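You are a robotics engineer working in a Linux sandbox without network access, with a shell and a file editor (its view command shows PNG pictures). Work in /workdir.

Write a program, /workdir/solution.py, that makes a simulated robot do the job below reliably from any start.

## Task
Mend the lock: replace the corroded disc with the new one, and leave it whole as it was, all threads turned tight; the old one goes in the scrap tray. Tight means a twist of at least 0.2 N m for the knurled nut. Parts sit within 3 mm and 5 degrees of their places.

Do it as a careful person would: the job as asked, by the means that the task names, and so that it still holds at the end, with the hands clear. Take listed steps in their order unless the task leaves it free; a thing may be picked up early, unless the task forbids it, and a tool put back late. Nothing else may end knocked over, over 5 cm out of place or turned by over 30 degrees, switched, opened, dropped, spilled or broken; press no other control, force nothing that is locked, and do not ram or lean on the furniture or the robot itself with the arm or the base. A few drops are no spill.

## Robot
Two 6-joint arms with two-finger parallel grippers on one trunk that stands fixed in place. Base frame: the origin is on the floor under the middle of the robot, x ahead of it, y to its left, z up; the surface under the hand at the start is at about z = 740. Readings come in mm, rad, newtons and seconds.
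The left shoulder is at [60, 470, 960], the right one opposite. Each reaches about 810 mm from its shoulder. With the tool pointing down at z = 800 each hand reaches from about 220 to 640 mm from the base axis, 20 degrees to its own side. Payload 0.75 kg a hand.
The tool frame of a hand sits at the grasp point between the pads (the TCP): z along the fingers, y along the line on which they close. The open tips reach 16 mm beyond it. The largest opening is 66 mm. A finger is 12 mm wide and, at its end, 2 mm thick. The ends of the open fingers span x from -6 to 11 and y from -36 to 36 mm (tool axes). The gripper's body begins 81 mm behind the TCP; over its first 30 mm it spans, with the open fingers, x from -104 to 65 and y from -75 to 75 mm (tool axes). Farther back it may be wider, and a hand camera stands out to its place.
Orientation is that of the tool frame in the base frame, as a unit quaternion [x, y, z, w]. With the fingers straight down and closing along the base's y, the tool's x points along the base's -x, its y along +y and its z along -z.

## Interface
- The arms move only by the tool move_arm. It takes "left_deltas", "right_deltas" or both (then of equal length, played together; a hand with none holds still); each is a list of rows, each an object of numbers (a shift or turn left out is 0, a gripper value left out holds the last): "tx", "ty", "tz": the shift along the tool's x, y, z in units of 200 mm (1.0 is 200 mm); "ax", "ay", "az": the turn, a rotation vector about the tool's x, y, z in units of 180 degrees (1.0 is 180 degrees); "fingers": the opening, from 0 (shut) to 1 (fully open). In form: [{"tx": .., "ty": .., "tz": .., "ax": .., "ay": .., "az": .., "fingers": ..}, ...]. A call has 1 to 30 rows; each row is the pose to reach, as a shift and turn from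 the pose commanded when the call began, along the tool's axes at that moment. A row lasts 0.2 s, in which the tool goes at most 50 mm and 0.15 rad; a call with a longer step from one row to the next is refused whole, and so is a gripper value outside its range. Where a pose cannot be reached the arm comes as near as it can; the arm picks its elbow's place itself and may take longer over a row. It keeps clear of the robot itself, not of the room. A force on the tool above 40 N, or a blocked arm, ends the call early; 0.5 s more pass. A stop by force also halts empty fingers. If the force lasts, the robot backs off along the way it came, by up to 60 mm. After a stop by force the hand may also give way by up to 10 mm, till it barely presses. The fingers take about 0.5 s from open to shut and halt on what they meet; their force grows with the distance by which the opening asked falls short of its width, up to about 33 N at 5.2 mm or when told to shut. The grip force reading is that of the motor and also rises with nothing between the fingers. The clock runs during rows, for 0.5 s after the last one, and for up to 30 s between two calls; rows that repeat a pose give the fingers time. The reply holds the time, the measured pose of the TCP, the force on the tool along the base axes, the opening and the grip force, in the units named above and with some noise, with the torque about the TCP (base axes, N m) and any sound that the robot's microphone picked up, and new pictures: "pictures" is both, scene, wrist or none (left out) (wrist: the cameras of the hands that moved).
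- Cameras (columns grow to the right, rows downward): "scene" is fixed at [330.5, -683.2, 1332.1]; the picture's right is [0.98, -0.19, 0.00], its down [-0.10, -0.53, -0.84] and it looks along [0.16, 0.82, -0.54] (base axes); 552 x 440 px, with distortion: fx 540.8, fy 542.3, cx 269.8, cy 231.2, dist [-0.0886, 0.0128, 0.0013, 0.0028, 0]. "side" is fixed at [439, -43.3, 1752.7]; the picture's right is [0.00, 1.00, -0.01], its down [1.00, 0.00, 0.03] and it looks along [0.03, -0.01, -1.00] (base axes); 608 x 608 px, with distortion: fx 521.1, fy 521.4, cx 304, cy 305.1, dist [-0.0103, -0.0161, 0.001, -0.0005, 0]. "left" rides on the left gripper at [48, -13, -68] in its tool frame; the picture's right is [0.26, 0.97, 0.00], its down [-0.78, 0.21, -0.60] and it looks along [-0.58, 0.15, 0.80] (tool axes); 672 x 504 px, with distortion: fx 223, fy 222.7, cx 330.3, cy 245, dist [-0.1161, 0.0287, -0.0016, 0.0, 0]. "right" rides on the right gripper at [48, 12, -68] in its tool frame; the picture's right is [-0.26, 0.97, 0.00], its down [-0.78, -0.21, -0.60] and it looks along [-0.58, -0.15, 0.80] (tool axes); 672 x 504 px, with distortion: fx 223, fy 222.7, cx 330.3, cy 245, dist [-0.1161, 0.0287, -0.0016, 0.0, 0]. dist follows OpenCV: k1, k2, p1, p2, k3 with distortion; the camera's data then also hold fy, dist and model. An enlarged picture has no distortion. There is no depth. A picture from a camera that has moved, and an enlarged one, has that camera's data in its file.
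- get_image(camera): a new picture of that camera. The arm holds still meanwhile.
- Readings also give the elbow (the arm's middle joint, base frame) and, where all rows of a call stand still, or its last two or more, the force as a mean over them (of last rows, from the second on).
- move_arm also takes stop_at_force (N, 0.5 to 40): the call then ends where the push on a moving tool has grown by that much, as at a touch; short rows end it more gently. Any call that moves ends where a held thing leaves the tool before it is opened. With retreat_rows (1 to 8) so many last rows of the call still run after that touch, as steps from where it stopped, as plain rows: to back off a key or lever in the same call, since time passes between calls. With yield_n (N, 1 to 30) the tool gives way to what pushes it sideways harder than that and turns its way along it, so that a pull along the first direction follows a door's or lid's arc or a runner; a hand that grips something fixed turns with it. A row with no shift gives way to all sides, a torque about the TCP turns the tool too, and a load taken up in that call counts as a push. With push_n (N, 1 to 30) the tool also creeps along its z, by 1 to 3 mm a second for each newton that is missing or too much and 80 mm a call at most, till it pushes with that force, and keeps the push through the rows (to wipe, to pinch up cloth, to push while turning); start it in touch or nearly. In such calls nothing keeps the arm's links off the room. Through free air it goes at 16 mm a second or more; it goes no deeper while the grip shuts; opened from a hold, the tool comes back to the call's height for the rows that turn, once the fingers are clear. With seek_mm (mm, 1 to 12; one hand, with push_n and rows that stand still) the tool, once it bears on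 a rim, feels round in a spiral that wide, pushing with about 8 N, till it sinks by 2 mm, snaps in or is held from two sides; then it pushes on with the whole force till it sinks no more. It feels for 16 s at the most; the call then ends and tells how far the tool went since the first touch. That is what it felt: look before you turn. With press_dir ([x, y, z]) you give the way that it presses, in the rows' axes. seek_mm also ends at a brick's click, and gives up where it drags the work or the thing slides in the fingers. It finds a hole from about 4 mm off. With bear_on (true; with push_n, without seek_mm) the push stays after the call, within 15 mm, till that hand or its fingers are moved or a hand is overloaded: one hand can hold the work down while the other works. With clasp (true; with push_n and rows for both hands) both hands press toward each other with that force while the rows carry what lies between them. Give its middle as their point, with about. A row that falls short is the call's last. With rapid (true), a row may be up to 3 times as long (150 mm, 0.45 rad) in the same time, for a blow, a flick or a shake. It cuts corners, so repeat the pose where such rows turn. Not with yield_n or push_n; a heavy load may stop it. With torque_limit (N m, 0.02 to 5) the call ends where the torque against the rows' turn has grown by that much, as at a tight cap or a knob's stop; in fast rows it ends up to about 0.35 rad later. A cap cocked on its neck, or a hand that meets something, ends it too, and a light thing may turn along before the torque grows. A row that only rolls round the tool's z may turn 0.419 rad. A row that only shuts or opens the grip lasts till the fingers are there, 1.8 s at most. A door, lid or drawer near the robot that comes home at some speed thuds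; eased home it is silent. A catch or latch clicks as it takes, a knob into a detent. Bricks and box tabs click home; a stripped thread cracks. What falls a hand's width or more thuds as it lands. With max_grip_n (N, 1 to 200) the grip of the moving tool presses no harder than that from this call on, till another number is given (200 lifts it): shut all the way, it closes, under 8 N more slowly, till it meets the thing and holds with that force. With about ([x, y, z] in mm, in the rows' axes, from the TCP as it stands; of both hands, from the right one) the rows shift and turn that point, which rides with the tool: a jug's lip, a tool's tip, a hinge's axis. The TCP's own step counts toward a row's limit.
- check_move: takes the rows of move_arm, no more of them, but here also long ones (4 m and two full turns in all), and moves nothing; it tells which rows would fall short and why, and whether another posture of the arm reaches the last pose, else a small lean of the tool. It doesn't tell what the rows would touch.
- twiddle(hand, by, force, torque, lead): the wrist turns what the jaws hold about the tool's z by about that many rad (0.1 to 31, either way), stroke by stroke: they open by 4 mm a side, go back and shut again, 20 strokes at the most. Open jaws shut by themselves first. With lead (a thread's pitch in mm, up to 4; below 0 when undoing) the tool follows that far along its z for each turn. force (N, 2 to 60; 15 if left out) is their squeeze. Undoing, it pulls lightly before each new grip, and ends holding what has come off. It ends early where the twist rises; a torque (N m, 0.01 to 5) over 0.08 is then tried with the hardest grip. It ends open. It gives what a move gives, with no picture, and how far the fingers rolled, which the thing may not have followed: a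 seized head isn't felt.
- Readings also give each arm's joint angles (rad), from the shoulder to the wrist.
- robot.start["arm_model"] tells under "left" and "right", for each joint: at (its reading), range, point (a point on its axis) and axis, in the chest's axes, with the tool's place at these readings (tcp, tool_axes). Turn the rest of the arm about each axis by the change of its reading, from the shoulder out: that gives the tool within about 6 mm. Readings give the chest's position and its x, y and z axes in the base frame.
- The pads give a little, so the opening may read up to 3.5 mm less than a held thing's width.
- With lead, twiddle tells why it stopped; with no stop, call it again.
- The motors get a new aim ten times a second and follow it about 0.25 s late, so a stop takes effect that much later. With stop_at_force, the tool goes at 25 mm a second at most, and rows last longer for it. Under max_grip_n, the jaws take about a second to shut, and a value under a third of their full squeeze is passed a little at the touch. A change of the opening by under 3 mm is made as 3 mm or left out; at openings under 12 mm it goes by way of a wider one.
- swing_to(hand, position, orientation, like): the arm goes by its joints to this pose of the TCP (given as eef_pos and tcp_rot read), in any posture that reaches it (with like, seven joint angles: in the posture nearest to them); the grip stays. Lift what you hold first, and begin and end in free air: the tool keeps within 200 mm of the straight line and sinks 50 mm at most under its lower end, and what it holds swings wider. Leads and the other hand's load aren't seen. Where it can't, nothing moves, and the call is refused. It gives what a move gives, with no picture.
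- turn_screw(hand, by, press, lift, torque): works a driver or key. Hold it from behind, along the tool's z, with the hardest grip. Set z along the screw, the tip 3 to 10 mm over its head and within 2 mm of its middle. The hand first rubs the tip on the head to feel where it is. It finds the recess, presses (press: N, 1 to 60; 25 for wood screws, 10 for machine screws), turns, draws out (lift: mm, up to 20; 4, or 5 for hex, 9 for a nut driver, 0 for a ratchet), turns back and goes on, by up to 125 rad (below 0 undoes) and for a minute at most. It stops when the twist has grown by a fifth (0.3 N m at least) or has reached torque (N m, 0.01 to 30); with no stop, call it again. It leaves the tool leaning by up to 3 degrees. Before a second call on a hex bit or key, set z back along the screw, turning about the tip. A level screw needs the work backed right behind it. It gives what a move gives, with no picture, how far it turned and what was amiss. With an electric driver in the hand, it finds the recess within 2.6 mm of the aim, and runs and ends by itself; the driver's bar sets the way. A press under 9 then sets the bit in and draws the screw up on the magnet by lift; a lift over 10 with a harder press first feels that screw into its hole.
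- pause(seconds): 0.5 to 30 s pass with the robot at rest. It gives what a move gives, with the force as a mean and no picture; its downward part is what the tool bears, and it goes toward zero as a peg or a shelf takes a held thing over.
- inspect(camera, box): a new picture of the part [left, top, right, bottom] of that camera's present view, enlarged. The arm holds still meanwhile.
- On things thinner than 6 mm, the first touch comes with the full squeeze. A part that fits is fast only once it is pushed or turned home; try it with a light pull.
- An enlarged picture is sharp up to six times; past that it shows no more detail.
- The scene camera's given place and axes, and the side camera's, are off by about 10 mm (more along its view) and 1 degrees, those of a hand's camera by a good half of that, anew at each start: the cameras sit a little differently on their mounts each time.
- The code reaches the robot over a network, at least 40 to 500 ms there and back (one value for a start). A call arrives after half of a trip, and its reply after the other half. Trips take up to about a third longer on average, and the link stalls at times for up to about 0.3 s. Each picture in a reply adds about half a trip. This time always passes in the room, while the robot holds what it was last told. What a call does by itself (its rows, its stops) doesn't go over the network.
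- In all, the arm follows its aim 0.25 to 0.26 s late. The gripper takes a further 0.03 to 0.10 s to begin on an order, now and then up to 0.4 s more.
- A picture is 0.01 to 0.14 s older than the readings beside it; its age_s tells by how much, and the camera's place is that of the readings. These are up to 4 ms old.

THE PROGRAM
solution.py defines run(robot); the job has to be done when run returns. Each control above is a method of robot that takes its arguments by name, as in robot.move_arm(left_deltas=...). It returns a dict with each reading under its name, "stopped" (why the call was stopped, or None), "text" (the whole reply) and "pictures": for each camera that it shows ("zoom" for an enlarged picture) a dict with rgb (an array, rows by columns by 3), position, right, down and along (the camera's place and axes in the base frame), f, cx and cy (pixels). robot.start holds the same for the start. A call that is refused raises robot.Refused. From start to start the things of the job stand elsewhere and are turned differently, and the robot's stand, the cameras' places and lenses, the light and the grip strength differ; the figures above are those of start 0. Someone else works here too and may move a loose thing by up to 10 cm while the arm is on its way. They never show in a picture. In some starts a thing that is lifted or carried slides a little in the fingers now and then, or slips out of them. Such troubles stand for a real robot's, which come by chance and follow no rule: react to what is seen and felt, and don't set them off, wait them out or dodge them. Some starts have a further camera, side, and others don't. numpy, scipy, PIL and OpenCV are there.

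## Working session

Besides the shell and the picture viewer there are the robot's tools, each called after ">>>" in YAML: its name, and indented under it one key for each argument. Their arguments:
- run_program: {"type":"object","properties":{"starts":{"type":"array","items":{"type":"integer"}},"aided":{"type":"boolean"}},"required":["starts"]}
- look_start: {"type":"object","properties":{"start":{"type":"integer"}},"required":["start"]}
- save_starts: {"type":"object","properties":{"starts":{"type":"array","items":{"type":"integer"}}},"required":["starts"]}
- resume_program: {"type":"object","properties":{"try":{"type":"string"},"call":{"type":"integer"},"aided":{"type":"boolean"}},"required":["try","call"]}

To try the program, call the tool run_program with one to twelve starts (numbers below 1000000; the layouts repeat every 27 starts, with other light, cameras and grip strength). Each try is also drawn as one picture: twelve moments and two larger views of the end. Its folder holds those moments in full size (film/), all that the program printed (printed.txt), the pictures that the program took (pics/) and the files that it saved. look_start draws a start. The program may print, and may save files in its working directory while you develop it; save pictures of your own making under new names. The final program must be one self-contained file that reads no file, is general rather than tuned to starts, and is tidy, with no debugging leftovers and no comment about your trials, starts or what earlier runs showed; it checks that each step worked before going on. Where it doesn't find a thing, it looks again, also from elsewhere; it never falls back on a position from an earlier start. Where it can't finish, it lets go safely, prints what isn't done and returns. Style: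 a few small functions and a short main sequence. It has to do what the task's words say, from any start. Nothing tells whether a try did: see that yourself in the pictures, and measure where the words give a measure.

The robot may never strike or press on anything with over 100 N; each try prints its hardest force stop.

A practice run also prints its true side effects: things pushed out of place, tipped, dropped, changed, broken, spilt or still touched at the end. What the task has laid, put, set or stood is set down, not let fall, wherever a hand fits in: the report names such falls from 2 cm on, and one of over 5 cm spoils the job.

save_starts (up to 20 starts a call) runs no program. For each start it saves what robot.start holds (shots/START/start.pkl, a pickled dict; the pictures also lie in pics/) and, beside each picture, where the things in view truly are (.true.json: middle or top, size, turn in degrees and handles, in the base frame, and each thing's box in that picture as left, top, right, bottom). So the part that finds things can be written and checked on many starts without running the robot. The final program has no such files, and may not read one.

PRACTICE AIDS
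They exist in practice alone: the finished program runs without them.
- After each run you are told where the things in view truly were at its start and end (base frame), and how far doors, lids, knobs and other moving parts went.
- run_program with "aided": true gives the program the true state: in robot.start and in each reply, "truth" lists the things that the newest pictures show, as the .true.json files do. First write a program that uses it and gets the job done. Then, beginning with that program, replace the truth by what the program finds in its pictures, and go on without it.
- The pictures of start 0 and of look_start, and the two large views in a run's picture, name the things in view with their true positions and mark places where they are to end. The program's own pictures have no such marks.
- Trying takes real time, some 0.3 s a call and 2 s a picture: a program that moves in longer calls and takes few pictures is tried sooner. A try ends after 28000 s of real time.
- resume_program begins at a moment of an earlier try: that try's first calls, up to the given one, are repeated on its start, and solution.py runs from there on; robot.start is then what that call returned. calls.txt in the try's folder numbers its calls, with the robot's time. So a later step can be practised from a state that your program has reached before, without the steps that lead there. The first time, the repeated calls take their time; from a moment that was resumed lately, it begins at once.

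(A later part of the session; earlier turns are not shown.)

>>> run_program:
  starts: [1,5,7,14,17,19,22,24]
  aided: true

```text
start 1: the program ran to its end; ended at 84 s after 55 calls; force stops 0; side effects: none; picture: runs/013_start1/film.png
truly, at the start (base frame, mm): disc middle [277.0, -110.0, 746.0], turned -108.0 degrees; lock cover middle [467.0, 72.0, 781.0], turned -90.0 degrees; knurled nut middle [467.0, -2.0, 797.0], turned -90.0 degrees; lock knob middle [467.0, 144.0, 799.0], turned -90.0 degrees; lock knob middle [467.0, 98.0, 799.0], turned -90.0 degrees; lock knob middle [467.0, 53.0, 799.0], turned -90.0 degrees; scrap top [411.0, 363.0, 744.0], turned -109.0 degrees; scrap tray middle [411.0, 363.0, 751.0], turned -109.0 degrees; leaflet middle [746.0, 110.0, 873.0], turned -87.0 degrees
truly, at the end (base frame, mm): disc middle [277.0, -110.0, 746.0], turned -108.0 degrees; lock cover middle [467.0, 72.0, 781.0], turned -90.0 degrees; knurled nut middle [467.0, -2.0, 797.0], turned -90.0 degrees; lock knob middle [467.0, 144.0, 799.0], turned -90.0 degrees; lock knob middle [467.0, 98.0, 799.0], turned -90.0 degrees; lock knob middle [467.0, 53.0, 799.0], turned -90.0 degrees; scrap top [411.0, 363.0, 744.0], turned -109.0 degrees; scrap tray middle [411.0, 363.0, 751.0], turned -109.0 degrees
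 [  2.44  77.54 123.15]
[12] sight 0.67 [-0.46  2.27 -2.39] [0.7  1.33 0.58] err [-2.82  5.55 -1.6 ] [-4.9   2.88  0.12] at [-0.65 76.16 80.58]
[13] landed [-0.28  0.18  0.77]
[14]   creep [-0.3 -0.1 -0.6]
[15]   creep [-0.53 -0.09 -1.  ]
[15] goal [467.  144.5 794.5]
 [16] l t28.8 p [466.49 144.37 810.07] lead [  1.   7.  11.  -0. -10.  -1.] F [ 0.5 -1.9  0.7] T [0.08 0.12 0.05] w 44.0 0.0 
 [17] l t29.7 p [466.77 144.58 809.88] lead [ 0.  8.  8.  2. -6.  1.] F [-1.  -1.   2.3] T [0.1  0.13 0.04] w 44.0 0.0 
[17] trimmed [-0.23  0.08 -0.62]
[18] down [-0.28  0.36 -0.8 ]
[21] sight 0.68 [1.15 0.1  0.27] [0.13 0.29 0.2 ] err [-2.02  6.39 -1.33] [-5.    3.18  0.33] at [ 0.02 73.36 85.03]
[22] landed [ 0.61 -0.36 -0.37]
[23]   creep [ 0.2  0.1 -0.6]
[24]   creep [-0.12  0.14 -1.  ]
[24] goal [467.  144.5 794.5]
 [25] l t39.6 p [465.59 146.29 807.64] lead [ 3.  5.  9. 10.  6. -7.] F [ 1.3 -0.4  0.3] T [-0.14 -0.09  0.01] w 44.0 0.0 
 [26] l t40.5 p [465.96 145.06 807.03] lead [ 3.  5.  5.  9. -7.  1.] F [-1.3  0.9  1.9] T [ 0.11  0.09 -0.02] w 44.0 0.2 
 [27] l t41.4 p [467.16 144.86 807.13] lead [ 3.  5.  5.  7. -9.  1.] F [-1.9  1.3  1.1] T [ 0.08  0.13 -0.01] w 44.0 0.1 
 [28] l t42.3 p [467.1  143.94 807.03] lead [ 1.  4.  5. 13. -7. -2.] F [-0.7  1.9  1.7] T [ 0.1   0.11 -0.01] w 44.0 0.0 
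 [29] l t43.2 p [467.32 145.   807.04] lead [ 1.  5.  4.  6.  8. -2.] F [0.  1.1 1. ] T [-0.12 -0.04  0.01] w 44.0 0.0 
[29] trimmed [ 0.32  0.5  -3.46]
[30] down [ 0.49 -0.03  0.41]
[33] sight 0.66 [2.95 2.1  1.6 ] [-0.66 -1.22 -0.61] err [-1.62  9.99  0.27] [-4.52  1.9  -0.33] at [  4.57 -18.79 128.05]
[35] sight 0.79 [-3.5   1.08 -0.38] [ 0.52 -2.27  0.48] err [-4.75  8.08 -0.11] [-2.48  0.77  0.14] at [ -4.79 -15.31  80.96]
[36] landed [0.74 0.1  1.  ]
[37]   creep [ 0.28 -0.23  0.1 ]
[38]   creep [ 0.48 -0.33  0.2 ]
[38] goal [467.   52.5 794.5]
 [39] l t57.1 p [467.19  52.53 811.19] lead [ -2.   8.  -2.  13.  -4. -11.] F [-5.7  5.7  0.2] T [-0.11 -0.08 -0.02] w 44.0 0.0 
[39] trimmed [0.19 0.03 0.69]
[40] down [ 0.05 -0.98 -0.61]
[43] sight 0.7 [ 1.68 -1.02  0.32] [-0.2   2.36 -0.26] err [-2.86  8.63  0.21] [-4.35  2.22 -0.09] at [  3.66 -21.47  83.63]
[44] landed [-0.59 -0.01 -0.91]
[45]   creep [-0.26 -0.32  0.  ]
[46]   creep [-0.36 -0.32  0.2 ]
[46] goal [467.   52.5 794.5]
 [47] l t67.0 p [466.8   52.55 809.71] lead [  3. -40.  11.   5.  -7.  -0.] F [ 5.3 -5.5 -1.9] T [0.09 0.09 0.07] w 44.0 0.0 
[47] trimmed [-0.2   0.05 -0.79]
[48] down [-1.04  2.25  0.01]

start 5: the program ran to its end; ended at 86 s after 65 calls; force stops 0; side effects: none; picture: runs/013_start5/film.png
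truly, at the start (base frame, mm): disc middle [553.0, 17.0, 746.0], turned -146.0 degrees; lock cover middle [467.0, 22.0, 781.0], turned -90.0 degrees; knurled nut middle [467.0, -52.0, 797.0], turned -90.0 degrees; lock knob middle [467.0, 95.0, 799.0], turned -90.0 degrees; lock knob middle [467.0, 49.0, 799.0], turned -90.0 degrees; lock knob middle [467.0, 3.0, 799.0], turned -90.0 degrees; scrap top [411.0, 283.0, 744.0], turned -126.0 degrees; scrap tray middle [411.0, 283.0, 751.0], turned -126.0 degrees
truly, at the end (base frame, mm): disc middle [553.0, 17.0, 746.0], turned -146.0 degrees; lock cover middle [467.0, 22.0, 781.0], turned -90.0 degrees; knurled nut middle [467.0, -52.0, 797.0], turned -90.0 degrees; lock knob middle [467.0, 95.0, 799.0], turned -90.0 degrees; lock knob middle [467.0, 49.0, 799.0], turned -90.0 degrees; lock knob middle [467.0, 3.0, 799.0], turned -90.0 degrees; scrap top [411.0, 283.0, 744.0], turned -126.0 degrees; leaflet middle [745.0, 18.0, 873.0], turned -107.0 degrees; scrap tray middle [411.0, 283.0, 751.0], turned -126.0 degrees
[ 2.  4.  5. 11. -6. -8.] F [ 1.6 -1.   1.8] T [ 0.09  0.08 -0.03] w 44.0 0.0 
 [29] l t39.1 p [466.8   94.19 807.87] lead [ 2.  4.  4.  5.  5. -9.] F [ 1.2 -0.7  1.7] T [-0.02  0.05  0.03] w 44.0 0.0 
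 [30] l t39.9 p [466.08  95.04 807.07] lead [ 2.  4. -0.  4.  5. -9.] F [-0.3  1.   1.2] T [-0.03  0.01  0.01] w 44.0 0.1 
 [31] l t40.7 p [466.81  95.19 805.77] lead [  2.   0.   3.   5. -12.   2.] F [-4.4  3.1 -0.6] T [0.03 0.12 0.  ] w 44.0 0.1 
[31] trimmed [-0.19  0.69 -4.73]
[32] down [ 0.74 -0.49  0.3 ]
[35] sight 0.73 [ 0.58 -1.25  0.02] [ 0.3  -0.26  0.6 ] err [ 2.8   0.73 -1.87] [ 3.84  1.21 -2.09] at [  0.49 -20.79 124.76]
[37] sight 0.72 [-0.98 -0.23 -0.26] [ 0.05  1.17 -0.4 ] err [ 2.32 -0.15 -2.13] [ 3.    2.01 -2.53] at [ -2.72 -20.65  82.5 ]
[38] landed [ 1.58  1.25 -0.38]
[39]   creep [-0.1  0.1 -0.5]
[40]   creep [ 0.   0.1 -0.9]
[40] goal [467.    2.5 794.5]
 [41] l t53.5 p [466.07   2.86 807.13] lead [ 2.  2.  3. 11. -2. -3.] F [ 1.7 -1.6  0.8] T [0.12 0.05 0.  ] w 44.0 0.0 
 [42] l t54.3 p [467.22   1.82 807.45] lead [ 3.  3.  2.  4. -5.  1.] F [-0.7  1.4  1.6] T [ 0.1   0.1  -0.02] w 44.0 0.0 
 [43] l t55.1 p [467.15   4.37 805.41] lead [  3.  -3.   9.  11. -11.  -2.] F [-5.5  5.3  0. ] T [-0.09 -0.02  0.01] w 44.0 0.1 
 [44] l t55.9 p [465.88   2.43 805.73] lead [  3.  -2.   7.   7. -13.  -1.] F [-0.7  0.5  1.1] T [0.1  0.07 0.  ] w 44.0 0.2 
 [45] l t56.7 p [467.63   2.43 805.73] lead [ 3. -2.  6. 11. -9.  2.] F [ 0.2 -0.1  1. ] T [ 0.08  0.13 -0.01] w 44.0 0.1 
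[45] trimmed [ 0.63 -0.07 -4.77]
[46] down [-0.39  0.83 -0.9 ]
[49] sight 0.7 [-0.53 -0.59 -0.24] [-0.14 -0.03 -0.09] err [ 2.4  -0.93 -2.37] [ 2.93  1.88 -2.61] at [ -0.8  -21.06  84.29]
[50] landed [-0.69 -0.66  0.28]
[51]   creep [ 0.   0.1 -0.4]
[52]   creep [-0.3 -0.1 -0.6]
[52] goal [467.    2.5 794.5]
 [53] l t65.5 p [465.8    2.54 807.68] lead [-0.  3.  0.  1. -2.  8.] F [ 0.7 -1.8  1.4] T [0.08 0.09 0.02] w 44.0 0.1 
 [54] l t66.3 p [467.63   3.29 807.48] lead [ -0.   3.   1.   7. -11.   5.] F [-3.8  3.9  0.8] T [0.03 0.11 0.02] w 44.0 0.1 
 [55] l t67.1 p [468.51   2.22 807.59] lead [-1.  2.  1. 18. -4. -9.] F [-1.3  1.3  1.3] T [ 0.1   0.05 -0.04] w 44.0 0.1 
 [56] l t67.9 p [465.77   2.35 806.18] lead [-1. -0.  3. 12. -6. -6.] F [-5.3  5.5  1. ] T [-0.01 -0.08  0.02] w 44.0 0.0 
 [57] l t68.7 p [466.63   3.   806.07] lead [ -0.  -1.   4.   8. -14.   2.] F [-3.7  5.   1.3] T [0.09 0.07 0.  ] w 44.0 0.0 
[57] trimmed [-0.37  0.5  -4.43]
[58] down [ 0.51  0.03 -0.1 ]

start 7: the program ran to its end; ended at 79 s after 59 calls; force stops 0; side effects: none; picture: runs/013_start7/film.png
truly, at the start (base frame, mm): disc middle [458.0, -182.0, 746.0], turned -117.0 degrees; lock cover middle [467.0, 22.0, 781.0], turned -90.0 degrees; knurled nut middle [467.0, -52.0, 797.0], turned -90.0 degrees; lock knob middle [467.0, 95.0, 799.0], turned -90.0 degrees; lock knob middle [467.0, 49.0, 799.0], turned -90.0 degrees; lock knob middle [467.0, 3.0, 799.0], turned -90.0 degrees; scrap top [440.0, 276.0, 744.0], turned -55.0 degrees; scrap tray middle [440.0, 276.0, 751.0], turned -55.0 degrees; leaflet middle [750.0, 49.0, 873.0], turned -94.0 degrees
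truly, at the end (base frame, mm): disc middle [458.0, -182.0, 746.0], turned -117.0 degrees; lock cover middle [467.0, 22.0, 781.0], turned -90.0 degrees; knurled nut middle [467.0, -52.0, 797.0], turned -90.0 degrees; lock knob middle [467.0, 95.0, 799.0], turned -90.0 degrees; lock knob middle [467.0, 49.0, 799.0], turned -90.0 degrees; lock knob middle [467.0, 3.0, 799.0], turned -90.0 degrees; scrap top [440.0, 276.0, 744.0], turned -55.0 degrees; scrap tray middle [440.0, 276.0, 751.0], turned -55.0 degrees; leaflet middle [750.0, 49.0, 873.0], turned -94.0 degrees
.1 0.0 
 [18] l t28.4 p [466.32  95.49 807.32] lead [ 1.  6.  4.  2. -0. -2.] F [-0.5  1.   1.3] T [-0.09 -0.07  0.03] w 44.1 0.1 
 [19] l t29.1 p [466.66  94.4  807.32] lead [  1.   6.   3.   1. -11.   3.] F [-2.2  2.8  1.8] T [ 0.14  0.05 -0.03] w 44.1 0.1 
 [20] l t29.9 p [468.94  94.   807.72] lead [ 1.  5.  5.  3. -6. -8.] F [ 1.2 -0.9  1.5] T [0.06 0.16 0.02] w 44.1 0.0 
[20] trimmed [ 1.94 -0.5  -2.78]
[21] down [-0.13  0.22  0.3 ]
[24] sight 0.78 [ 0.51 -0.16 -0.55] [0.12 0.6  0.14] err [-1.56  5.44 -0.45] [-1.43  2.56 -0.13] at [-0.22 71.11 83.67]
[25] landed [0.98 0.87 0.27]
[26]   creep [-0.33  0.01 -1.3 ]
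[27]   creep [-0.43  0.12 -1.7 ]
[27] goal [467.   94.5 794.5]
 [28] l t38.4 p [466.13  94.7  806.67] lead [ 2.  5.  5.  4. -5. -2.] F [ 1.  -0.9  1.5] T [0.14 0.07 0.  ] w 44.1 0.0 
 [29] l t39.1 p [467.51  93.63 806.97] lead [  2.   3.   8.  -3. -13.   8.] F [ 0.9 -0.2  1.9] T [0.09 0.11 0.02] w 44.1 0.1 
 [30] l t39.9 p [466.09  95.01 805.97] lead [ 2.  3.  6. -6.  5.  9.] F [ 1.4 -1.6  0.8] T [-0.12 -0.02 -0.02] w 44.1 0.0 
 [31] l t40.8 p [466.52  94.79 805.97] lead [  2.   3.   6.  -6. -17.   6.] F [-4.   3.5  0.2] T [0.   0.04 0.04] w 44.1 0.1 
 [32] l t41.6 p [468.04  95.43 806.17] lead [  3.   4.   5.   0. -15.  -4.] F [-2.9  2.6  1.2] T [0.06 0.12 0.02] w 44.1 0.0 
[32] trimmed [ 1.04  0.93 -4.33]
[33] down [-0.36  0.29 -1.1 ]
[36] sight 0.71 [ 0.86  0.6  -0.45] [-0.   -0.62 -0.13] err [-1.47  6.49 -0.9 ] [-0.95  2.16 -0.25] at [  1.31 -19.18 123.26]
[38] sight 0.71 [-0.65 -0.11  0.03] [-0.08  0.83 -0.05] err [-1.79  5.91 -0.87] [-1.64  2.63 -0.31] at [ -0.72 -21.23  83.97]
[39] landed [ 0.65  0.87 -1.01]
[40]   creep [-0.1  0.2 -0.7]
[41]   creep [-0.33  0.31 -1.1 ]
[41] goal [467.    2.5 794.5]
 [42] l t53.8 p [466.51   3.55 806.88] lead [  2.   0.  13.  12. -15.  -5.] F [1.  1.2 2. ] T [0.1  0.03 0.03] w 44.1 0.0 
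 [43] l t54.5 p [467.03   2.33 806.3 ] lead [  3.  -1.  12.   9. -13.  -2.] F [ 2.2 -1.3  2.1] T [0.13 0.06 0.  ] w 44.1 0.2 
[43] trimmed [ 0.03 -0.17 -4.2 ]
[44] down [-1.27  1.19 -1.1 ]
[47] sight 0.7 [ 0.5   0.18 -0.02] [ 0.11 -0.09 -0.01] err [-1.61  6.42 -0.89] [-1.51  2.66 -0.31] at [  0.2  -20.27  85.17]
[48] landed [ 0.24 -0.09  1.08]
[49]   creep [-0.   0.4 -0.8]
[50]   creep [-0.09  0.63 -1.2 ]
[50] goal [467.    2.5 794.5]
 [51] l t63.3 p [467.     2.73 808.88] lead [ -2.   3.  14.   5. -15.  -3.] F [ 0.7 -0.3  1.7] T [0.16 0.07 0.  ] w 44.1 0.1 
[51] trimmed [ 0.    0.23 -1.62]
[52] down [-0.7   0.65 -1.71]

start 14: the program ran to its end; ended at 93 s after 62 calls; force stops 0; side effects: none; picture: runs/013_start14/film.png
truly, at the start (base frame, mm): disc middle [422.0, -163.0, 746.0], turned 141.0 degrees; lock cover middle [467.0, 23.0, 781.0], turned -90.0 degrees; knurled nut middle [467.0, -51.0, 797.0], turned -90.0 degrees; lock knob middle [467.0, 95.0, 799.0], turned -90.0 degrees; lock knob middle [467.0, 49.0, 799.0], turned -90.0 degrees; lock knob middle [467.0, 3.0, 799.0], turned -90.0 degrees; scrap top [532.0, 272.0, 744.0], turned -114.0 degrees; scrap tray middle [532.0, 272.0, 751.0], turned -114.0 degrees
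truly, at the end (base frame, mm): disc middle [422.0, -163.0, 746.0], turned 141.0 degrees; lock cover middle [467.0, 23.0, 781.0], turned -90.0 degrees; knurled nut middle [467.0, -51.0, 797.0], turned -90.0 degrees; lock knob middle [467.0, 95.0, 799.0], turned -90.0 degrees; lock knob middle [467.0, 49.0, 799.0], turned -90.0 degrees; lock knob middle [467.0, 3.0, 799.0], turned -90.0 degrees; scrap top [532.0, 272.0, 744.0], turned -114.0 degrees; scrap tray middle [532.0, 272.0, 751.0], turned -114.0 degrees
12  0.  ] w 43.9 0.1 
[20] trimmed [-0.73 -0.18 -3.68]
[21] down [-1.27  0.5   0.8 ]
[24] sight 0.95 [-0.04  0.18 -0.34] [-0.03 -0.17 -0.05] err [-0.69  1.14 -1.57] [0.05 0.22 2.93] at [ 0.89 71.87 84.37]
[25] landed [-0.46 -0.04 -1.12]
[26]   creep [-0.42  0.34 -0.6 ]
[27]   creep [-0.52  0.44 -1.  ]
[27] goal [467.   94.5 794.5]
 [28] l t44.3 p [467.18  95.07 808.27] lead [-0.  7.  7. -5. -9.  4.] F [-0.6  0.7  1.3] T [0.05 0.12 0.  ] w 43.9 0.1 
 [29] l t45.2 p [466.53  94.23 808.08] lead [ -0.   6.   8.   2. -11.   2.] F [0.1 0.2 1.3] T [ 0.07  0.09 -0.02] w 43.9 0.1 
 [30] l t46.1 p [467.82  95.19 807.77] lead [-0.  5.  8.  1. -8.  2.] F [-2.2  2.8  0.6] T [-0.05 -0.04  0.03] w 43.9 0.0 
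 [31] l t47.1 p [467.51  94.08 807.07] lead [-0.  5.  5.  5. -1. -6.] F [ 1.7 -2.7  1.2] T [ 0.13  0.06 -0.01] w 43.9 0.1 
 [32] l t48.0 p [466.88  94.48 806.27] lead [1. 6. 1. 1. 4. 3.] F [ 1.9 -0.7  1. ] T [ 0.09  0.05 -0.02] w 43.9 0.0 
[32] trimmed [-0.12 -0.02 -4.23]
[33] down [-0.47 -0.12 -1.  ]
[36] sight 0.72 [ 0.79 -0.78  0.86] [-0.39  0.46 -0.16] err [ 0.42  1.23 -0.72] [-0.55  0.24  2.77] at [ -1.92 -20.72 123.35]
[38] sight 0.82 [-0.49  0.47 -0.62] [-0.12  0.24 -0.21] err [-0.26  1.17 -1.33] [-0.81  0.32  2.55] at [  0.42 -20.1   85.25]
[39] landed [ 0.92  1.54 -2.85]
[40]   creep [-0.1 -0.  -0.2]
[41]   creep [-0.1 -0.  -0.4]
[41] goal [467.    2.5 794.5]
 [42] l t62.3 p [467.67   2.17 807.15] lead [ 2.  0. 11.  7. -6. -1.] F [ 0.7 -1.2  1.9] T [ 0.13  0.04 -0.02] w 43.9 0.0 
 [43] l t63.2 p [466.53   3.03 805.35] lead [ 1.  0.  6.  8.  3. -4.] F [ 1.7 -1.3  0.8] T [ 0.08  0.02 -0.01] w 43.9 0.0 
 [44] l t64.2 p [465.47   2.69 803.95] lead [ 1. -0.  1.  3. -8.  4.] F [-2.7  2.   1.2] T [ 0.16  0.05 -0.02] w 43.9 0.0 
 [45] l t65.1 p [466.42   2.8  804.55] lead [  2.  -1.   4.  -3. -16.   7.] F [-4.7  5.9  1.1] T [0.09 0.12 0.  ] w 43.9 0.1 
 [46] l t66.0 p [468.16   2.1  805.86] lead [  0.  -2.   9.   7. -17.  -6.] F [-4.7  5.9  1.1] T [0.13 0.12 0.03] w 43.9 0.0 
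[46] trimmed [ 1.16 -0.4  -4.64]
[47] down [ 0.03 -0.41  1.8 ]
[50] sight 0.79 [ 0.08  0.14 -0.16] [0.05 0.38 0.07] err [-0.32  1.32 -1.49] [-1.06  0.61  2.63] at [ -0.43 -19.28  85.78]
[51] landed [ 0.37  0.5  -0.91]
[52]   creep [-0.23  0.41 -1.2 ]
[53]   creep [-0.43  0.61 -1.7 ]
[53] goal [467.    2.5 794.5]
 [54] l t76.0 p [467.12   2.54 806.9 ] lead [-1.  4.  3. 10. -5. -9.] F [-2.   1.5  0.7] T [ 0.09 -0.02 -0.01] w 43.9 0.0 
[54] trimmed [ 0.12  0.04 -3.6 ]
[55] down [ 0.78 -0.87  0.11]

start 17: the program ran to its end; ended at 83 s after 62 calls; force stops 0; side effects: none; picture: runs/013_start17/film.png
truly, at the start (base frame, mm): disc middle [463.0, -232.0, 746.0], turned -166.0 degrees; lock cover middle [467.0, 23.0, 781.0], turned -90.0 degrees; knurled nut middle [467.0, -51.0, 797.0], turned -90.0 degrees; lock knob middle [467.0, 95.0, 799.0], turned -90.0 degrees; lock knob middle [467.0, 49.0, 799.0], turned -90.0 degrees; lock knob middle [467.0, 3.0, 799.0], turned -90.0 degrees; scrap top [425.0, 271.0, 744.0], turned -116.0 degrees; scrap tray middle [425.0, 271.0, 751.0], turned -116.0 degrees
truly, at the end (base frame, mm): disc middle [463.0, -232.0, 746.0], turned -166.0 degrees; lock cover middle [467.0, 23.0, 781.0], turned -90.0 degrees; knurled nut middle [467.0, -51.0, 797.0], turned -90.0 degrees; lock knob middle [467.0, 95.0, 799.0], turned -90.0 degrees; lock knob middle [467.0, 49.0, 799.0], turned -90.0 degrees; lock knob middle [467.0, 3.0, 799.0], turned -90.0 degrees; scrap top [425.0, 271.0, 744.0], turned -116.0 degrees; scrap tray middle [425.0, 271.0, 751.0], turned -116.0 degrees; leaflet middle [730.0, 78.0, 873.0], turned -104.0 degrees
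1  0.38] err [-0.01 -0.24 -5.15] [ 6.23  1.18 -4.25] at [-0.78 72.46 84.38]
[24] landed [-0.3   0.99 -1.62]
[25]   creep [-0.3 -0.2 -0.3]
[26]   creep [-0.5 -0.2 -0.3]
[26] goal [467.   94.5 794.5]
 [27] l t39.5 p [465.84  95.41 806.79] lead [  4.   5.   6.  -0. -13.   7.] F [-3.8  2.1  1.3] T [ 0.1   0.05 -0.06] w 43.9 0.1 
 [28] l t40.3 p [466.69  93.68 807.19] lead [  4.   4.   6.  -4. -12.   4.] F [-1.6  1.6  1.1] T [ 0.06  0.08 -0.05] w 43.9 0.1 
 [29] l t41.0 p [467.15  94.44 806.58] lead [ 4.  4.  4. -7.  8.  2.] F [ 1.2 -0.7  0.5] T [-0.05 -0.08  0.05] w 43.9 0.1 
[29] trimmed [ 0.15 -0.06 -3.92]
[30] down [ 0.42 -2.05  0.9 ]
[33] sight 0.67 [ 0.07 -2.07  0.15] [ 0.56 -0.22  1.23] err [ 1.56 -1.6  -5.  ] [ 6.75  1.53 -3.02] at [  0.85 -24.37 124.29]
[35] sight 0.71 [-1.83 -0.07 -0.97] [-0.54  0.37 -1.03] err [ 0.35 -2.97 -5.98] [ 6.13  1.31 -4.05] at [  0.06 -19.63  84.95]
[36] landed [1.03 0.74 0.94]
[37]   creep [-0.11  0.37 -1.21]
[38]   creep [-0.21  0.37 -1.61]
[38] goal [467.    2.5 794.5]
 [39] l t53.3 p [465.82   1.36 809.56] lead [ 3.  6.  8. -2. -3.  6.] F [ 0.3 -0.2  1.9] T [0.07 0.04 0.  ] w 43.9 0.0 
 [40] l t54.0 p [466.52   3.72 806.53] lead [ 4.  1.  8. -2. -6.  7.] F [-4.9  5.9  0.4] T [-0.06 -0.09  0.03] w 43.9 0.0 
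 [41] l t54.8 p [466.75   2.24 806.74] lead [ 3.  0.  9.  6. -8. -4.] F [-1.5  2.   0.4] T [ 0.06  0.03 -0.01] w 43.9 0.1 
 [42] l t55.6 p [466.55   1.94 806.74] lead [ 3. -0. 10. -5. -9.  9.] F [-3.8  5.   0. ] T [-0.05 -0.09  0.02] w 43.9 0.2 
 [43] l t56.4 p [467.76   3.13 806.93] lead [ 2.  1.  9.  4. -8. -2.] F [-2.7  2.8  1.4] T [-0.04  0.03  0.  ] w 43.9 0.0 
[43] trimmed [ 0.76  0.63 -3.57]
[44] down [-0.78  0.17 -2.41]
[47] sight 0.71 [ 0.05 -0.24 -0.18] [0.04 0.09 0.11] err [ 0.56 -3.1  -6.16] [ 6.09  1.4  -3.94] at [  0.19 -21.53  88.97]
[48] landed [ 0.64  0.88 -0.35]
[49]   creep [-0.75  0.45 -2.41]
[50]   creep [-0.88  0.47 -2.71]
[50] goal [467.    2.5 794.5]
 [51] l t65.4 p [466.02   3.73 805.44] lead [ 1.  4.  4.  3. -8.  1.] F [-3.6  3.   0.8] T [0.05 0.03 0.03] w 43.9 0.1 
 [52] l t66.2 p [466.24   2.99 805.75] lead [  1.   4.   5.   3. -14.   3.] F [-4.  4.  1.] T [ 0.12  0.04 -0.03] w 43.9 0.0 
 [53] l t67.2 p [468.48   1.59 806.36] lead [ 1.  2.  9.  3. -9. -5.] F [-0.4  1.2  0.8] T [ 0.07  0.1  -0.03] w 43.9 0.1 
 [54] l t68.0 p [466.8    2.56 803.55] lead [ 1.  1.  2.  3.  5. -5.] F [ 1.8 -2.  -0.3] T [ 0.01 -0.04 -0.01] w 43.9 0.1 
[54] trimmed [-0.2   0.06 -6.95]
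[55] down [-0.03  0.02 -0.2 ]

start 19: the program ran to its end; ended at 96 s after 62 calls; force stops 0; side effects: none; picture: runs/013_start19/film.png
truly, at the start (base frame, mm): disc middle [615.0, -213.0, 746.0], turned 58.0 degrees; lock cover middle [467.0, 23.0, 781.0], turned -90.0 degrees; knurled nut middle [467.0, -51.0, 797.0], turned -90.0 degrees; lock knob middle [467.0, 95.0, 799.0], turned -90.0 degrees; lock knob middle [467.0, 49.0, 799.0], turned -90.0 degrees; lock knob middle [467.0, 3.0, 799.0], turned -90.0 degrees; scrap top [437.0, 287.0, 744.0], turned -96.0 degrees; scrap tray middle [437.0, 287.0, 751.0], turned -96.0 degrees; leaflet middle [731.0, 135.0, 873.0], turned -87.0 degrees
truly, at the end (base frame, mm): disc middle [615.0, -213.0, 746.0], turned 58.0 degrees; lock cover middle [467.0, 23.0, 781.0], turned -90.0 degrees; knurled nut middle [467.0, -51.0, 797.0], turned -90.0 degrees; lock knob middle [467.0, 95.0, 799.0], turned -90.0 degrees; lock knob middle [467.0, 49.0, 799.0], turned -90.0 degrees; lock knob middle [467.0, 3.0, 799.0], turned -90.0 degrees; scrap top [437.0, 287.0, 744.0], turned -96.0 degrees; scrap tray middle [437.0, 287.0, 751.0], turned -96.0 degrees; door plate box middle [867.0, -465.0, 830.0], turned -100.0 degrees; hinge box middle [867.0, -457.0, 775.0], turned -94.0 degrees; leaflet middle [731.0, 135.0, 873.0], turned -87.0 degrees
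0.8] T [ 0.04  0.08 -0.02] w 44.2 0.0 
 [26] l t43.1 p [466.87  94.95 807.63] lead [-3.  4.  4.  7. -7.  0.] F [ 2.6 -1.4  1.5] T [0.12 0.07 0.  ] w 44.2 0.1 
 [27] l t44.1 p [466.76  94.82 807.32] lead [ -2.   4.   3.   6. -12.  -1.] F [0.3 1.2 0.9] T [0.1  0.08 0.  ] w 44.2 0.1 
 [28] l t45.1 p [466.87  94.82 807.22] lead [ -2.   4.   3.   6. -14.  -3.] F [-4.5  3.3  0.1] T [ 0.07  0.   -0.03] w 44.2 0.1 
[28] trimmed [-0.13  0.32 -3.28]
[29] down [ 0.03  0.29 -0.1 ]
[32] sight 0.69 [-0.08 -1.02  3.14] [-0.4  -1.05  0.22] err [ 5.82 -5.3   2.  ] [ 0.54 -1.34 -1.52] at [  2.82 -21.84 126.47]
[34] sight 0.66 [-0.86  0.23 -0.76] [0.24 1.27 0.02] err [ 5.08 -5.79  1.25] [-0.26 -0.34 -1.5 ] at [ -0.81 -20.43  84.78]
[35] landed [-0.39  1.13 -0.29]
[36]   creep [-0.35  0.16 -0.71]
[37]   creep [-0.55  0.26 -1.21]
[37] goal [467.    2.5 794.5]
 [38] l t59.0 p [466.2    1.45 808.92] lead [ 1.  2.  7. 13. -6. -4.] F [ 0.8 -1.5  0.6] T [ 0.11  0.07 -0.01] w 44.2 0.0 
 [39] l t60.0 p [467.59   4.56 806.41] lead [ 2. -1.  3.  9.  0. -1.] F [ 0.5 -0.5  1.5] T [-0.03 -0.02  0.  ] w 44.2 0.0 
 [40] l t60.9 p [466.96   1.12 807.13] lead [  1.  -1.   5.   6. -11.  -2.] F [-0.8  0.8  0.7] T [ 0.11  0.09 -0.01] w 44.2 0.1 
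 [41] l t61.8 p [466.54   4.72 806.61] lead [  1.  -1.   5.   8. -11.   2.] F [-5.7  5.8  0.3] T [-0.11 -0.05 -0.03] w 44.2 0.0 
 [42] l t62.8 p [467.31   3.42 806.82] lead [  1.  -1.   4.  15. -15.   3.] F [-4.4  5.2  0.3] T [ 0.11  0.06 -0.02] w 44.2 0.0 
[42] trimmed [ 0.31  0.92 -3.68]
[43] down [-0.6  -0.18  0.5 ]
[46] sight 0.68 [-0.03 -0.25  0.06] [-0.05 -0.08 -0.14] err [ 5.25 -5.98  1.3 ] [-0.23 -0.43 -1.63] at [  1.29 -19.32  84.46]
[47] landed [ 0.09  0.34 -0.04]
[48]   creep [-0.64 -0.12 -0.8 ]
[49]   creep [-0.85 -0.12 -1.2 ]
[49] goal [467.    2.5 794.5]
 [50] l t73.1 p [467.77   3.05 808.96] lead [  3.  -3.  17.   5. -15.   4.] F [-0.5  2.1  1. ] T [0.02 0.06 0.01] w 44.2 0.0 
 [51] l t74.0 p [466.25   1.95 808.16] lead [  2.  -3.  16.   4. -13.   5.] F [ 1.4 -1.4  1.4] T [ 0.11  0.05 -0.02] w 44.2 0.1 
 [52] l t75.0 p [467.02   2.93 807.76] lead [  2.  -3.  15.   3. -13.   4.] F [-1.5  1.1  1.2] T [-0.06  0.    0.01] w 44.2 0.0 
 [53] l t75.9 p [466.95   2.92 807.66] lead [  2.  -2.  11.  11. -14.  -3.] F [-3.5  3.4  1.5] T [0.04 0.05 0.04] w 44.2 0.1 
 [54] l t76.9 p [466.81   1.62 807.77] lead [  2.  -3.  14.   6. -17.   3.] F [0.4 0.1 1.3] T [ 0.1   0.05 -0.01] w 44.2 0.0 
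[54] trimmed [-0.19 -0.88 -2.73]
[55] down [-1.66  1.83 -2.71]

start 22: the program ran to its end; ended at 102 s after 62 calls; force stops 0; side effects: none; picture: runs/013_start22/film.png
truly, at the start (base frame, mm): disc middle [249.0, 56.0, 746.0], turned -113.0 degrees; lock cover middle [467.0, 22.0, 781.0], turned -90.0 degrees; knurled nut middle [467.0, -52.0, 797.0], turned -90.0 degrees; lock knob middle [467.0, 95.0, 799.0], turned -90.0 degrees; lock knob middle [467.0, 49.0, 799.0], turned -90.0 degrees; lock knob middle [467.0, 3.0, 799.0], turned -90.0 degrees; scrap top [434.0, 269.0, 744.0], turned -104.0 degrees; scrap tray middle [434.0, 269.0, 751.0], turned -104.0 degrees
truly, at the end (base frame, mm): disc middle [249.0, 56.0, 746.0], turned -113.0 degrees; lock cover middle [467.0, 22.0, 781.0], turned -90.0 degrees; knurled nut middle [467.0, -52.0, 797.0], turned -90.0 degrees; lock knob middle [467.0, 95.0, 799.0], turned -90.0 degrees; lock knob middle [467.0, 49.0, 799.0], turned -90.0 degrees; lock knob middle [467.0, 3.0, 799.0], turned -90.0 degrees; scrap top [434.0, 269.0, 744.0], turned -104.0 degrees; scrap tray middle [434.0, 269.0, 751.0], turned -104.0 degrees
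 err [ 1.67  0.71 -3.31] [ 0.72  1.49 -2.69] at [ 0.03 71.03 83.72]
[24] landed [-0.17 -0.77  0.32]
[25]   creep [-0.43  0.41 -1.7 ]
[26]   creep [-0.55  0.75 -2.2 ]
[26] goal [467.   94.5 794.5]
 [27] l t46.9 p [467.9   94.65 807.71] lead [-2.  2. 14. -5. -9. -2.] F [ 1.1 -2.5  1.9] T [0.05 0.08 0.03] w 44.0 0.1 
 [28] l t47.9 p [464.96  96.43 805.12] lead [-3.  3.  4.  1.  6. -4.] F [ 2.8 -2.5  0.4] T [-0.04 -0.1  -0.03] w 44.0 0.0 
 [29] l t48.9 p [467.02  94.38 805.61] lead [ -3.   3.   4.  -1. -15.  -2.] F [-1.7  2.6  0.8] T [ 0.08  0.1  -0.01] w 44.0 0.1 
[29] trimmed [ 0.02 -0.12 -4.89]
[30] down [-0.73  0.41 -1.1 ]
[33] sight 0.75 [ 0.23 -1.18  2.24] [-0.02 -0.85  0.17] err [ 2.71  0.1  -1.08] [ 1.35  0.94 -2.51] at [  3.41 -23.84 130.37]
[35] sight 0.63 [-1.27  0.81 -0.84] [-0.04  0.98 -0.06] err [ 1.27 -0.32 -1.91] [ 0.57  1.54 -2.59] at [ -3.03 -17.81  82.48]
[36] landed [-0.73  2.55 -2.32]
[37]   creep [-0.2 -0.  -0.5]
[38]   creep [-0.53 -0.09 -1.2 ]
[38] goal [467.    2.5 794.5]
 [39] l t64.3 p [466.99   1.92 807.41] lead [ 3.  4.  8.  4. -9. -8.] F [ 2.2 -1.6  1.1] T [ 0.12  0.08 -0.02] w 44.0 0.1 
 [40] l t65.3 p [465.21   4.54 806.08] lead [ 3.  5.  4. -4. -2.  2.] F [-1.2  2.1  1. ] T [-0.09 -0.05  0.  ] w 44.0 0.1 
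 [41] l t66.3 p [468.42   1.6  807.12] lead [ 3.  3.  6. -2. -7.  2.] F [ 1.8 -1.3  1.3] T [ 0.07  0.07 -0.01] w 44.0 0.1 
 [42] l t67.6 p [464.42   3.91 805.38] lead [ 3.  3.  7. -2. -6.  6.] F [-1.9  1.7 -0.1] T [-0.07 -0.04  0.02] w 44.0 0.0 
 [43] l t68.7 p [467.49   2.39 806.01] lead [ 2.  3.  5. -1. -8.  9.] F [ 0.7 -0.3  1.8] T [ 0.08  0.08 -0.01] w 44.0 0.1 
[43] trimmed [ 0.49 -0.11 -4.49]
[44] down [ 0.67 -0.2   0.11]
[47] sight 0.7 [ 0.26 -0.1  -0.49] [0.1  0.14 0.04] err [ 1.51 -0.19 -2.4 ] [ 0.53  1.7  -2.55] at [  1.95 -20.48  85.13]
[48] landed [ 0.25 -0.38  0.23]
[49]   creep [-0.52 -0.16 -0.91]
[50]   creep [-0.75  0.05 -1.51]
[50] goal [467.    2.5 794.5]
 [51] l t79.5 p [466.11   2.8  808.22] lead [ 3.  6.  5. -8. -3.  5.] F [-1.5  2.1  0.6] T [-0.12 -0.04  0.04] w 44.0 0.1 
 [52] l t80.5 p [467.05   3.49 807.71] lead [  3.   3.  10.  -4. -14.   7.] F [-1.3  2.7  1.3] T [0.05 0.04 0.  ] w 44.0 0.0 
 [53] l t81.8 p [466.69   1.73 807.33] lead [ 2.  5.  3.  1. -3.  8.] F [ 0.7 -0.1  0.1] T [ 0.01 -0.03  0.01] w 44.0 0.1 
 [54] l t82.8 p [466.77   2.57 806.82] lead [  3.   4.   3. -10.   4.  11.] F [ 0.5 -1.4  1.2] T [-0.11 -0.04  0.01] w 44.0 0.1 
[54] trimmed [-0.23  0.07 -3.68]
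[55] down [-0.08  0.36 -0.2 ]

start 24: the program ran to its end; ended at 84 s after 62 calls; force stops 0; side effects: none; picture: runs/013_start24/film.png
truly, at the start (base frame, mm): disc middle [549.0, -296.0, 746.0], turned 173.0 degrees; lock cover middle [467.0, 22.0, 781.0], turned -90.0 degrees; knurled nut middle [467.0, -52.0, 797.0], turned -90.0 degrees; lock knob middle [467.0, 95.0, 799.0], turned -90.0 degrees; lock knob middle [467.0, 49.0, 799.0], turned -90.0 degrees; lock knob middle [467.0, 3.0, 799.0], turned -90.0 degrees; scrap top [372.0, 247.0, 744.0], turned -88.0 degrees; scrap tray middle [372.0, 247.0, 751.0], turned -88.0 degrees; leaflet middle [745.0, 66.0, 873.0], turned -73.0 degrees
truly, at the end (base frame, mm): disc middle [549.0, -296.0, 746.0], turned 173.0 degrees; lock cover middle [467.0, 22.0, 781.0], turned -90.0 degrees; knurled nut middle [467.0, -52.0, 797.0], turned -90.0 degrees; lock knob middle [467.0, 95.0, 799.0], turned -90.0 degrees; lock knob middle [467.0, 49.0, 799.0], turned -90.0 degrees; lock knob middle [467.0, 3.0, 799.0], turned -90.0 degrees; scrap top [372.0, 247.0, 744.0], turned -88.0 degrees; scrap tray middle [372.0, 247.0, 751.0], turned -88.0 degrees; door plate box middle [867.0, -466.0, 830.0], turned -100.0 degrees; hinge box middle [867.0, -458.0, 775.0], turned -94.0 degrees; leaflet middle [745.0, 66.0, 873.0], turned -73.0 degrees
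-0.11  1.14 -0.69] at [-0.21 70.39 84.9 ]
[24] landed [-0.59 -0.04  0.31]
[25]   creep [-0.13  0.21 -0.5 ]
[26]   creep [-0.13  0.61 -0.8 ]
[26] goal [467.   94.5 794.5]
 [27] l t39.8 p [466.61  94.88 809.31] lead [ -1.   4.  13.  -4. -11.   4.] F [-0.1  0.4  2. ] T [ 0.02  0.03 -0.04] w 44.0 0.0 
 [28] l t40.6 p [466.71  94.87 809.11] lead [ -0.   4.  12.  -8. -12.   4.] F [ 0.4 -0.7  1.6] T [ 0.11  0.06 -0.02] w 44.0 0.1 
 [29] l t41.4 p [468.15  95.07 808.7 ] lead [-1.  5.  9.  1. -6. -2.] F [ 3.  -1.7  0.9] T [ 0.06  0.11 -0.01] w 44.0 0.2 
 [30] l t42.4 p [466.63  94.64 807.7 ] lead [-1.  3.  9.  1.  2. -6.] F [ 1.8 -1.7  1.2] T [-0.01 -0.08  0.01] w 44.0 0.0 
 [31] l t43.2 p [465.8   94.54 807.71] lead [ -1.   4.   7.  -3. -11.   2.] F [-1.9  2.2  1.1] T [-0.02 -0.02  0.  ] w 44.0 0.1 
[31] trimmed [-1.2   0.04 -2.79]
[32] down [-1.71  1.48 -1.79]
[35] sight 0.76 [ 0.2   0.68 -0.57] [ 0.23 -0.24 -0.14] err [-2.08  5.11 -2.2 ] [ 0.22  1.17 -0.84] at [  0.15 -19.47 123.51]
[37] sight 0.7 [ 0.49  0.18 -0.63] [-0.11  0.61 -0.02] err [-1.9   5.6  -2.83] [-0.32  1.48 -0.86] at [  0.19 -21.25  84.38]
[38] landed [-0.18 -0.57  0.38]
[39]   creep [-0.03 -0.09 -0.8 ]
[40]   creep [-0.23  0.01 -1.3 ]
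[40] goal [467.    2.5 794.5]
 [41] l t55.3 p [466.35   4.26 805.37] lead [ 3.  2.  3. -7. -1.  5.] F [-3.3  2.7  1.2] T [-0.06 -0.02 -0.01] w 44.0 0.1 
 [42] l t56.2 p [466.75   2.79 805.88] lead [  3.  -0.   9.   1. -18.   0.] F [-4.4  4.9 -0.1] T [ 0.11  0.06 -0.01] w 44.0 0.1 
 [43] l t57.0 p [467.3    1.63 806.29] lead [  2.  -1.  11.   1. -17.   7.] F [-3.8  5.3  0.9] T [ 0.05 -0.01 -0.03] w 44.0 0.0 
 [44] l t57.8 p [467.09   2.9  805.88] lead [ 2. -0.  8. -5.  0.  1.] F [-1.3  1.8  1.1] T [-0.11 -0.06 -0.03] w 44.0 0.0 
 [45] l t58.5 p [468.17   1.84 806.19] lead [ 2. -1. 10.  3. -5. -3.] F [ 2.6 -3.8  2.5] T [ 0.17  0.07 -0.01] w 44.0 0.1 
[45] trimmed [ 1.17 -0.66 -4.31]
[46] down [-0.07 -0.32 -0.8 ]
[49] sight 0.7 [ 0.1  -0.17 -0.03] [0.38 0.12 0.09] err [-1.71  5.57 -2.86] [-0.17  1.84 -0.77] at [ -1.19 -20.02  84.74]
[50] landed [-1.21 -0.16 -0.84]
[51]   creep [-0.2  0.4 -0.7]
[52]   creep [-0.32  0.74 -1.21]
[52] goal [467.    2.5 794.5]
 [53] l t67.4 p [466.43   3.63 806.96] lead [ -2.   0.  13.  -8. -17.   1.] F [-1.4  1.3  0.4] T [0.08 0.11 0.03] w 44.0 0.1 
 [54] l t68.2 p [466.66   2.54 807.17] lead [ -3.   1.  12.   0. -16.  -0.] F [-3.   3.   1.5] T [ 0.07  0.01 -0.03] w 44.0 0.0 
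[54] trimmed [-0.34  0.04 -3.33]
[55] down [-0.11  0.19  0.02]
```

```bash
cd /workdir; ls runs; cut -c1-170 runs/013_start1/printed.txt; for d in runs/013*; do echo $d; grep -E "True|False|landed|trimmed|down" $d/printed.txt | cut -c1-50 | paste - - - - ; done
```

```text
003_start0
004_start0
005_start0
006_start0
007_start0
007_start4
008_start0
009_start0
010_start0
011_start0
012_start0
013_start1
013_start14
013_start17
013_start19
013_start22
013_start24
013_start5
013_start7
True
True
[10] sight 0.76 [1.83 3.85 0.79] [-2.64  3.97 -0.52] err [-0.98  4.15  0.79] [-4.54  1.45 -0.52] at [  2.44  77.54 123.15]
[12] sight 0.67 [-0.46  2.27 -2.39] [0.7  1.33 0.58] err [-2.82  5.55 -1.6 ] [-4.9   2.88  0.12] at [-0.65 76.16 80.58]
[13] landed [-0.28  0.18  0.77]
[14]   creep [-0.3 -0.1 -0.6]
[15]   creep [-0.53 -0.09 -1.  ]
[15] goal [467.  144.5 794.5]
 [16] l t28.8 p [466.49 144.37 810.07] lead [  1.   7.  11.  -0. -10.  -1.] F [ 0.5 -1.9  0.7] T [0.08 0.12 0.05] w 44.0 0.0 
 [17] l t29.7 p [466.77 144.58 809.88] lead [ 0.  8.  8.  2. -6.  1.] F [-1.  -1.   2.3] T [0.1  0.13 0.04] w 44.0 0.0 
[17] trimmed [-0.23  0.08 -0.62]
[18] down [-0.28  0.36 -0.8 ]
[21] sight 0.68 [1.15 0.1  0.27] [0.13 0.29 0.2 ] err [-2.02  6.39 -1.33] [-5.    3.18  0.33] at [ 0.02 73.36 85.03]
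[22] landed [ 0.61 -0.36 -0.37]
[23]   creep [ 0.2  0.1 -0.6]
[24]   creep [-0.12  0.14 -1.  ]
[24] goal [467.  144.5 794.5]
 [25] l t39.6 p [465.59 146.29 807.64] lead [ 3.  5.  9. 10.  6. -7.] F [ 1.3 -0.4  0.3] T [-0.14 -0.09  0.01] w 44.0 0.0 
 [26] l t40.5 p [465.96 145.06 807.03] lead [ 3.  5.  5.  9. -7.  1.] F [-1.3  0.9  1.9] T [ 0.11  0.09 -0.02] w 44.0 0.2 
 [27] l t41.4 p [467.16 144.86 807.13] lead [ 3.  5.  5.  7. -9.  1.] F [-1.9  1.3  1.1] T [ 0.08  0.13 -0.01] w 44.0 0.1 
 [28] l t42.3 p [467.1  143.94 807.03] lead [ 1.  4.  5. 13. -7. -2.] F [-0.7  1.9  1.7] T [ 0.1   0.11 -0.01] w 44.0 0.0 
 [29] l t43.2 p [467.32 145.   807.04] lead [ 1.  5.  4.  6.  8. -2.] F [0.  1.1 1. ] T [-0.12 -0.04  0.01] w 44.0 0.0 
[29] trimmed [ 0.32  0.5  -3.46]
[30] down [ 0.49 -0.03  0.41]
[33] sight 0.66 [2.95 2.1  1.6 ] [-0.66 -1.22 -0.61] err [-1.62  9.99  0.27] [-4.52  1.9  -0.33] at [  4.57 -18.79 128.05]
[35] sight 0.79 [-3.5   1.08 -0.38] [ 0.52 -2.27  0.48] err [-4.75  8.08 -0.11] [-2.48  0.77  0.14] at [ -4.79 -15.31  80.96]
[36] landed [0.74 0.1  1.  ]
[37]   creep [ 0.28 -0.23  0.1 ]
[38]   creep [ 0.48 -0.33  0.2 ]
[38] goal [467.   52.5 794.5]
 [39] l t57.1 p [467.19  52.53 811.19] lead [ -2.   8.  -2.  13.  -4. -11.] F [-5.7  5.7  0.2] T [-0.11 -0.08 -0.02] w 44.0 0.0 
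[39] trimmed [0.19 0.03 0.69]
[40] down [ 0.05 -0.98 -0.61]
[43] sight 0.7 [ 1.68 -1.02  0.32] [-0.2   2.36 -0.26] err [-2.86  8.63  0.21] [-4.35  2.22 -0.09] at [  3.66 -21.47  83.63]
[44] landed [-0.59 -0.01 -0.91]
[45]   creep [-0.26 -0.32  0.  ]
[46]   creep [-0.36 -0.32  0.2 ]
[46] goal [467.   52.5 794.5]
 [47] l t67.0 p [466.8   52.55 809.71] lead [  3. -40.  11.   5.  -7.  -0.] F [ 5.3 -5.5 -1.9] T [0.09 0.09 0.07] w 44.0 0.0 
[47] trimmed [-0.2   0.05 -0.79]
[48] down [-1.04  2.25  0.01]
runs/013_start1
True	True	[13] landed [-0.28  0.18  0.77]	[17] trimmed [-0.23  0.08 -0.62]
[18] down [-0.28  0.36 -0.8 ]	[22] landed [ 0.61 -0.36 -0.37]	[29] trimmed [ 0.32  0.5  -3.46]	[30] down [ 0.49 -0.03  0.41]
[36] landed [0.74 0.1  1.  ]	[39] trimmed [0.19 0.03 0.69]	[40] down [ 0.05 -0.98 -0.61]	[44] landed [-0.59 -0.01 -0.91]
[47] trimmed [-0.2   0.05 -0.79]	[48] down [-1.04  2.25  0.01]		
runs/013_start14
True	True	[13] landed [0.79 0.1  0.72]	[20] trimmed [-0.73 -0.18 -3.68]
[21] down [-1.27  0.5   0.8 ]	[25] landed [-0.46 -0.04 -1.12]	[32] trimmed [-0.12 -0.02 -4.23]	[33] down [-0.47 -0.12 -1.  ]
[39] landed [ 0.92  1.54 -2.85]	[46] trimmed [ 1.16 -0.4  -4.64]	[47] down [ 0.03 -0.41  1.8 ]	[51] landed [ 0.37  0.5  -0.91]
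[54] trimmed [ 0.12  0.04 -3.6 ]	[55] down [ 0.78 -0.87  0.11]		
runs/013_start17
True	True	[13] landed [0.06 0.29 1.4 ]	[19] trimmed [0.   0.31 0.11]
[20] down [ 0.98 -1.37  0.51]	[24] landed [-0.3   0.99 -1.62]	[29] trimmed [ 0.15 -0.06 -3.92]	[30] down [ 0.42 -2.05  0.9 ]
[36] landed [1.03 0.74 0.94]	[43] trimmed [ 0.76  0.63 -3.57]	[44] down [-0.78  0.17 -2.41]	[48] landed [ 0.64  0.88 -0.35]
[54] trimmed [-0.2   0.06 -6.95]	[55] down [-0.03  0.02 -0.2 ]		
runs/013_start19
True	True	[13] landed [0.72 0.43 0.12]	[17] trimmed [-0.17  0.27 -3.47]
[18] down [-0.16 -0.2  -0.6 ]	[22] landed [-0.83 -0.24 -0.67]	[28] trimmed [-0.13  0.32 -3.28]	[29] down [ 0.03  0.29 -0.1 ]
[35] landed [-0.39  1.13 -0.29]	[42] trimmed [ 0.31  0.92 -3.68]	[43] down [-0.6  -0.18  0.5 ]	[47] landed [ 0.09  0.34 -0.04]
[54] trimmed [-0.19 -0.88 -2.73]	[55] down [-1.66  1.83 -2.71]		
runs/013_start22
True	True	[13] landed [ 0.54  0.76 -0.47]	[19] trimmed [-0.12 -0.13 -4.47]
[20] down [ 1.23 -0.61 -0.3 ]	[24] landed [-0.17 -0.77  0.32]	[29] trimmed [ 0.02 -0.12 -4.89]	[30] down [-0.73  0.41 -1.1 ]
[36] landed [-0.73  2.55 -2.32]	[43] trimmed [ 0.49 -0.11 -4.49]	[44] down [ 0.67 -0.2   0.11]	[48] landed [ 0.25 -0.38  0.23]
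[54] trimmed [-0.23  0.07 -3.68]	[55] down [-0.08  0.36 -0.2 ]		
runs/013_start24
True	True	[13] landed [-0.07 -0.08  0.12]	[19] trimmed [-0.03 -0.1  -4.09]
[20] down [ 0.02  0.06 -1.1 ]	[24] landed [-0.59 -0.04  0.31]	[31] trimmed [-1.2   0.04 -2.79]	[32] down [-1.71  1.48 -1.79]
[38] landed [-0.18 -0.57  0.38]	[45] trimmed [ 1.17 -0.66 -4.31]	[46] down [-0.07 -0.32 -0.8 ]	[50] landed [-1.21 -0.16 -0.84]
[54] trimmed [-0.34  0.04 -3.33]	[55] down [-0.11  0.19  0.02]		
runs/013_start5
True	True	[13] landed [ 1.95  1.75 -0.65]	[19] trimmed [-0.07  0.18 -5.34]
[20] down [-0.4   0.09 -0.7 ]	[24] landed [ 1.16  1.07 -0.23]	[31] trimmed [-0.19  0.69 -4.73]	[32] down [ 0.74 -0.49  0.3 ]
[38] landed [ 1.58  1.25 -0.38]	[45] trimmed [ 0.63 -0.07 -4.77]	[46] down [-0.39  0.83 -0.9 ]	[50] landed [-0.69 -0.66  0.28]
[57] trimmed [-0.37  0.5  -4.43]	[58] down [ 0.51  0.03 -0.1 ]		
runs/013_start7
True	True	[13] landed [-0.34  0.65  0.42]	[20] trimmed [ 1.94 -0.5  -2.78]
[21] down [-0.13  0.22  0.3 ]	[25] landed [0.98 0.87 0.27]	[32] trimmed [ 1.04  0.93 -4.33]	[33] down [-0.36  0.29 -1.1 ]
[39] landed [ 0.65  0.87 -1.01]	[43] trimmed [ 0.03 -0.17 -4.2 ]	[44] down [-1.27  1.19 -1.1 ]	[48] landed [ 0.24 -0.09  1.08]
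[51] trimmed [ 0.    0.23 -1.62]	[52] down [-0.7   0.65 -1.71]		
```

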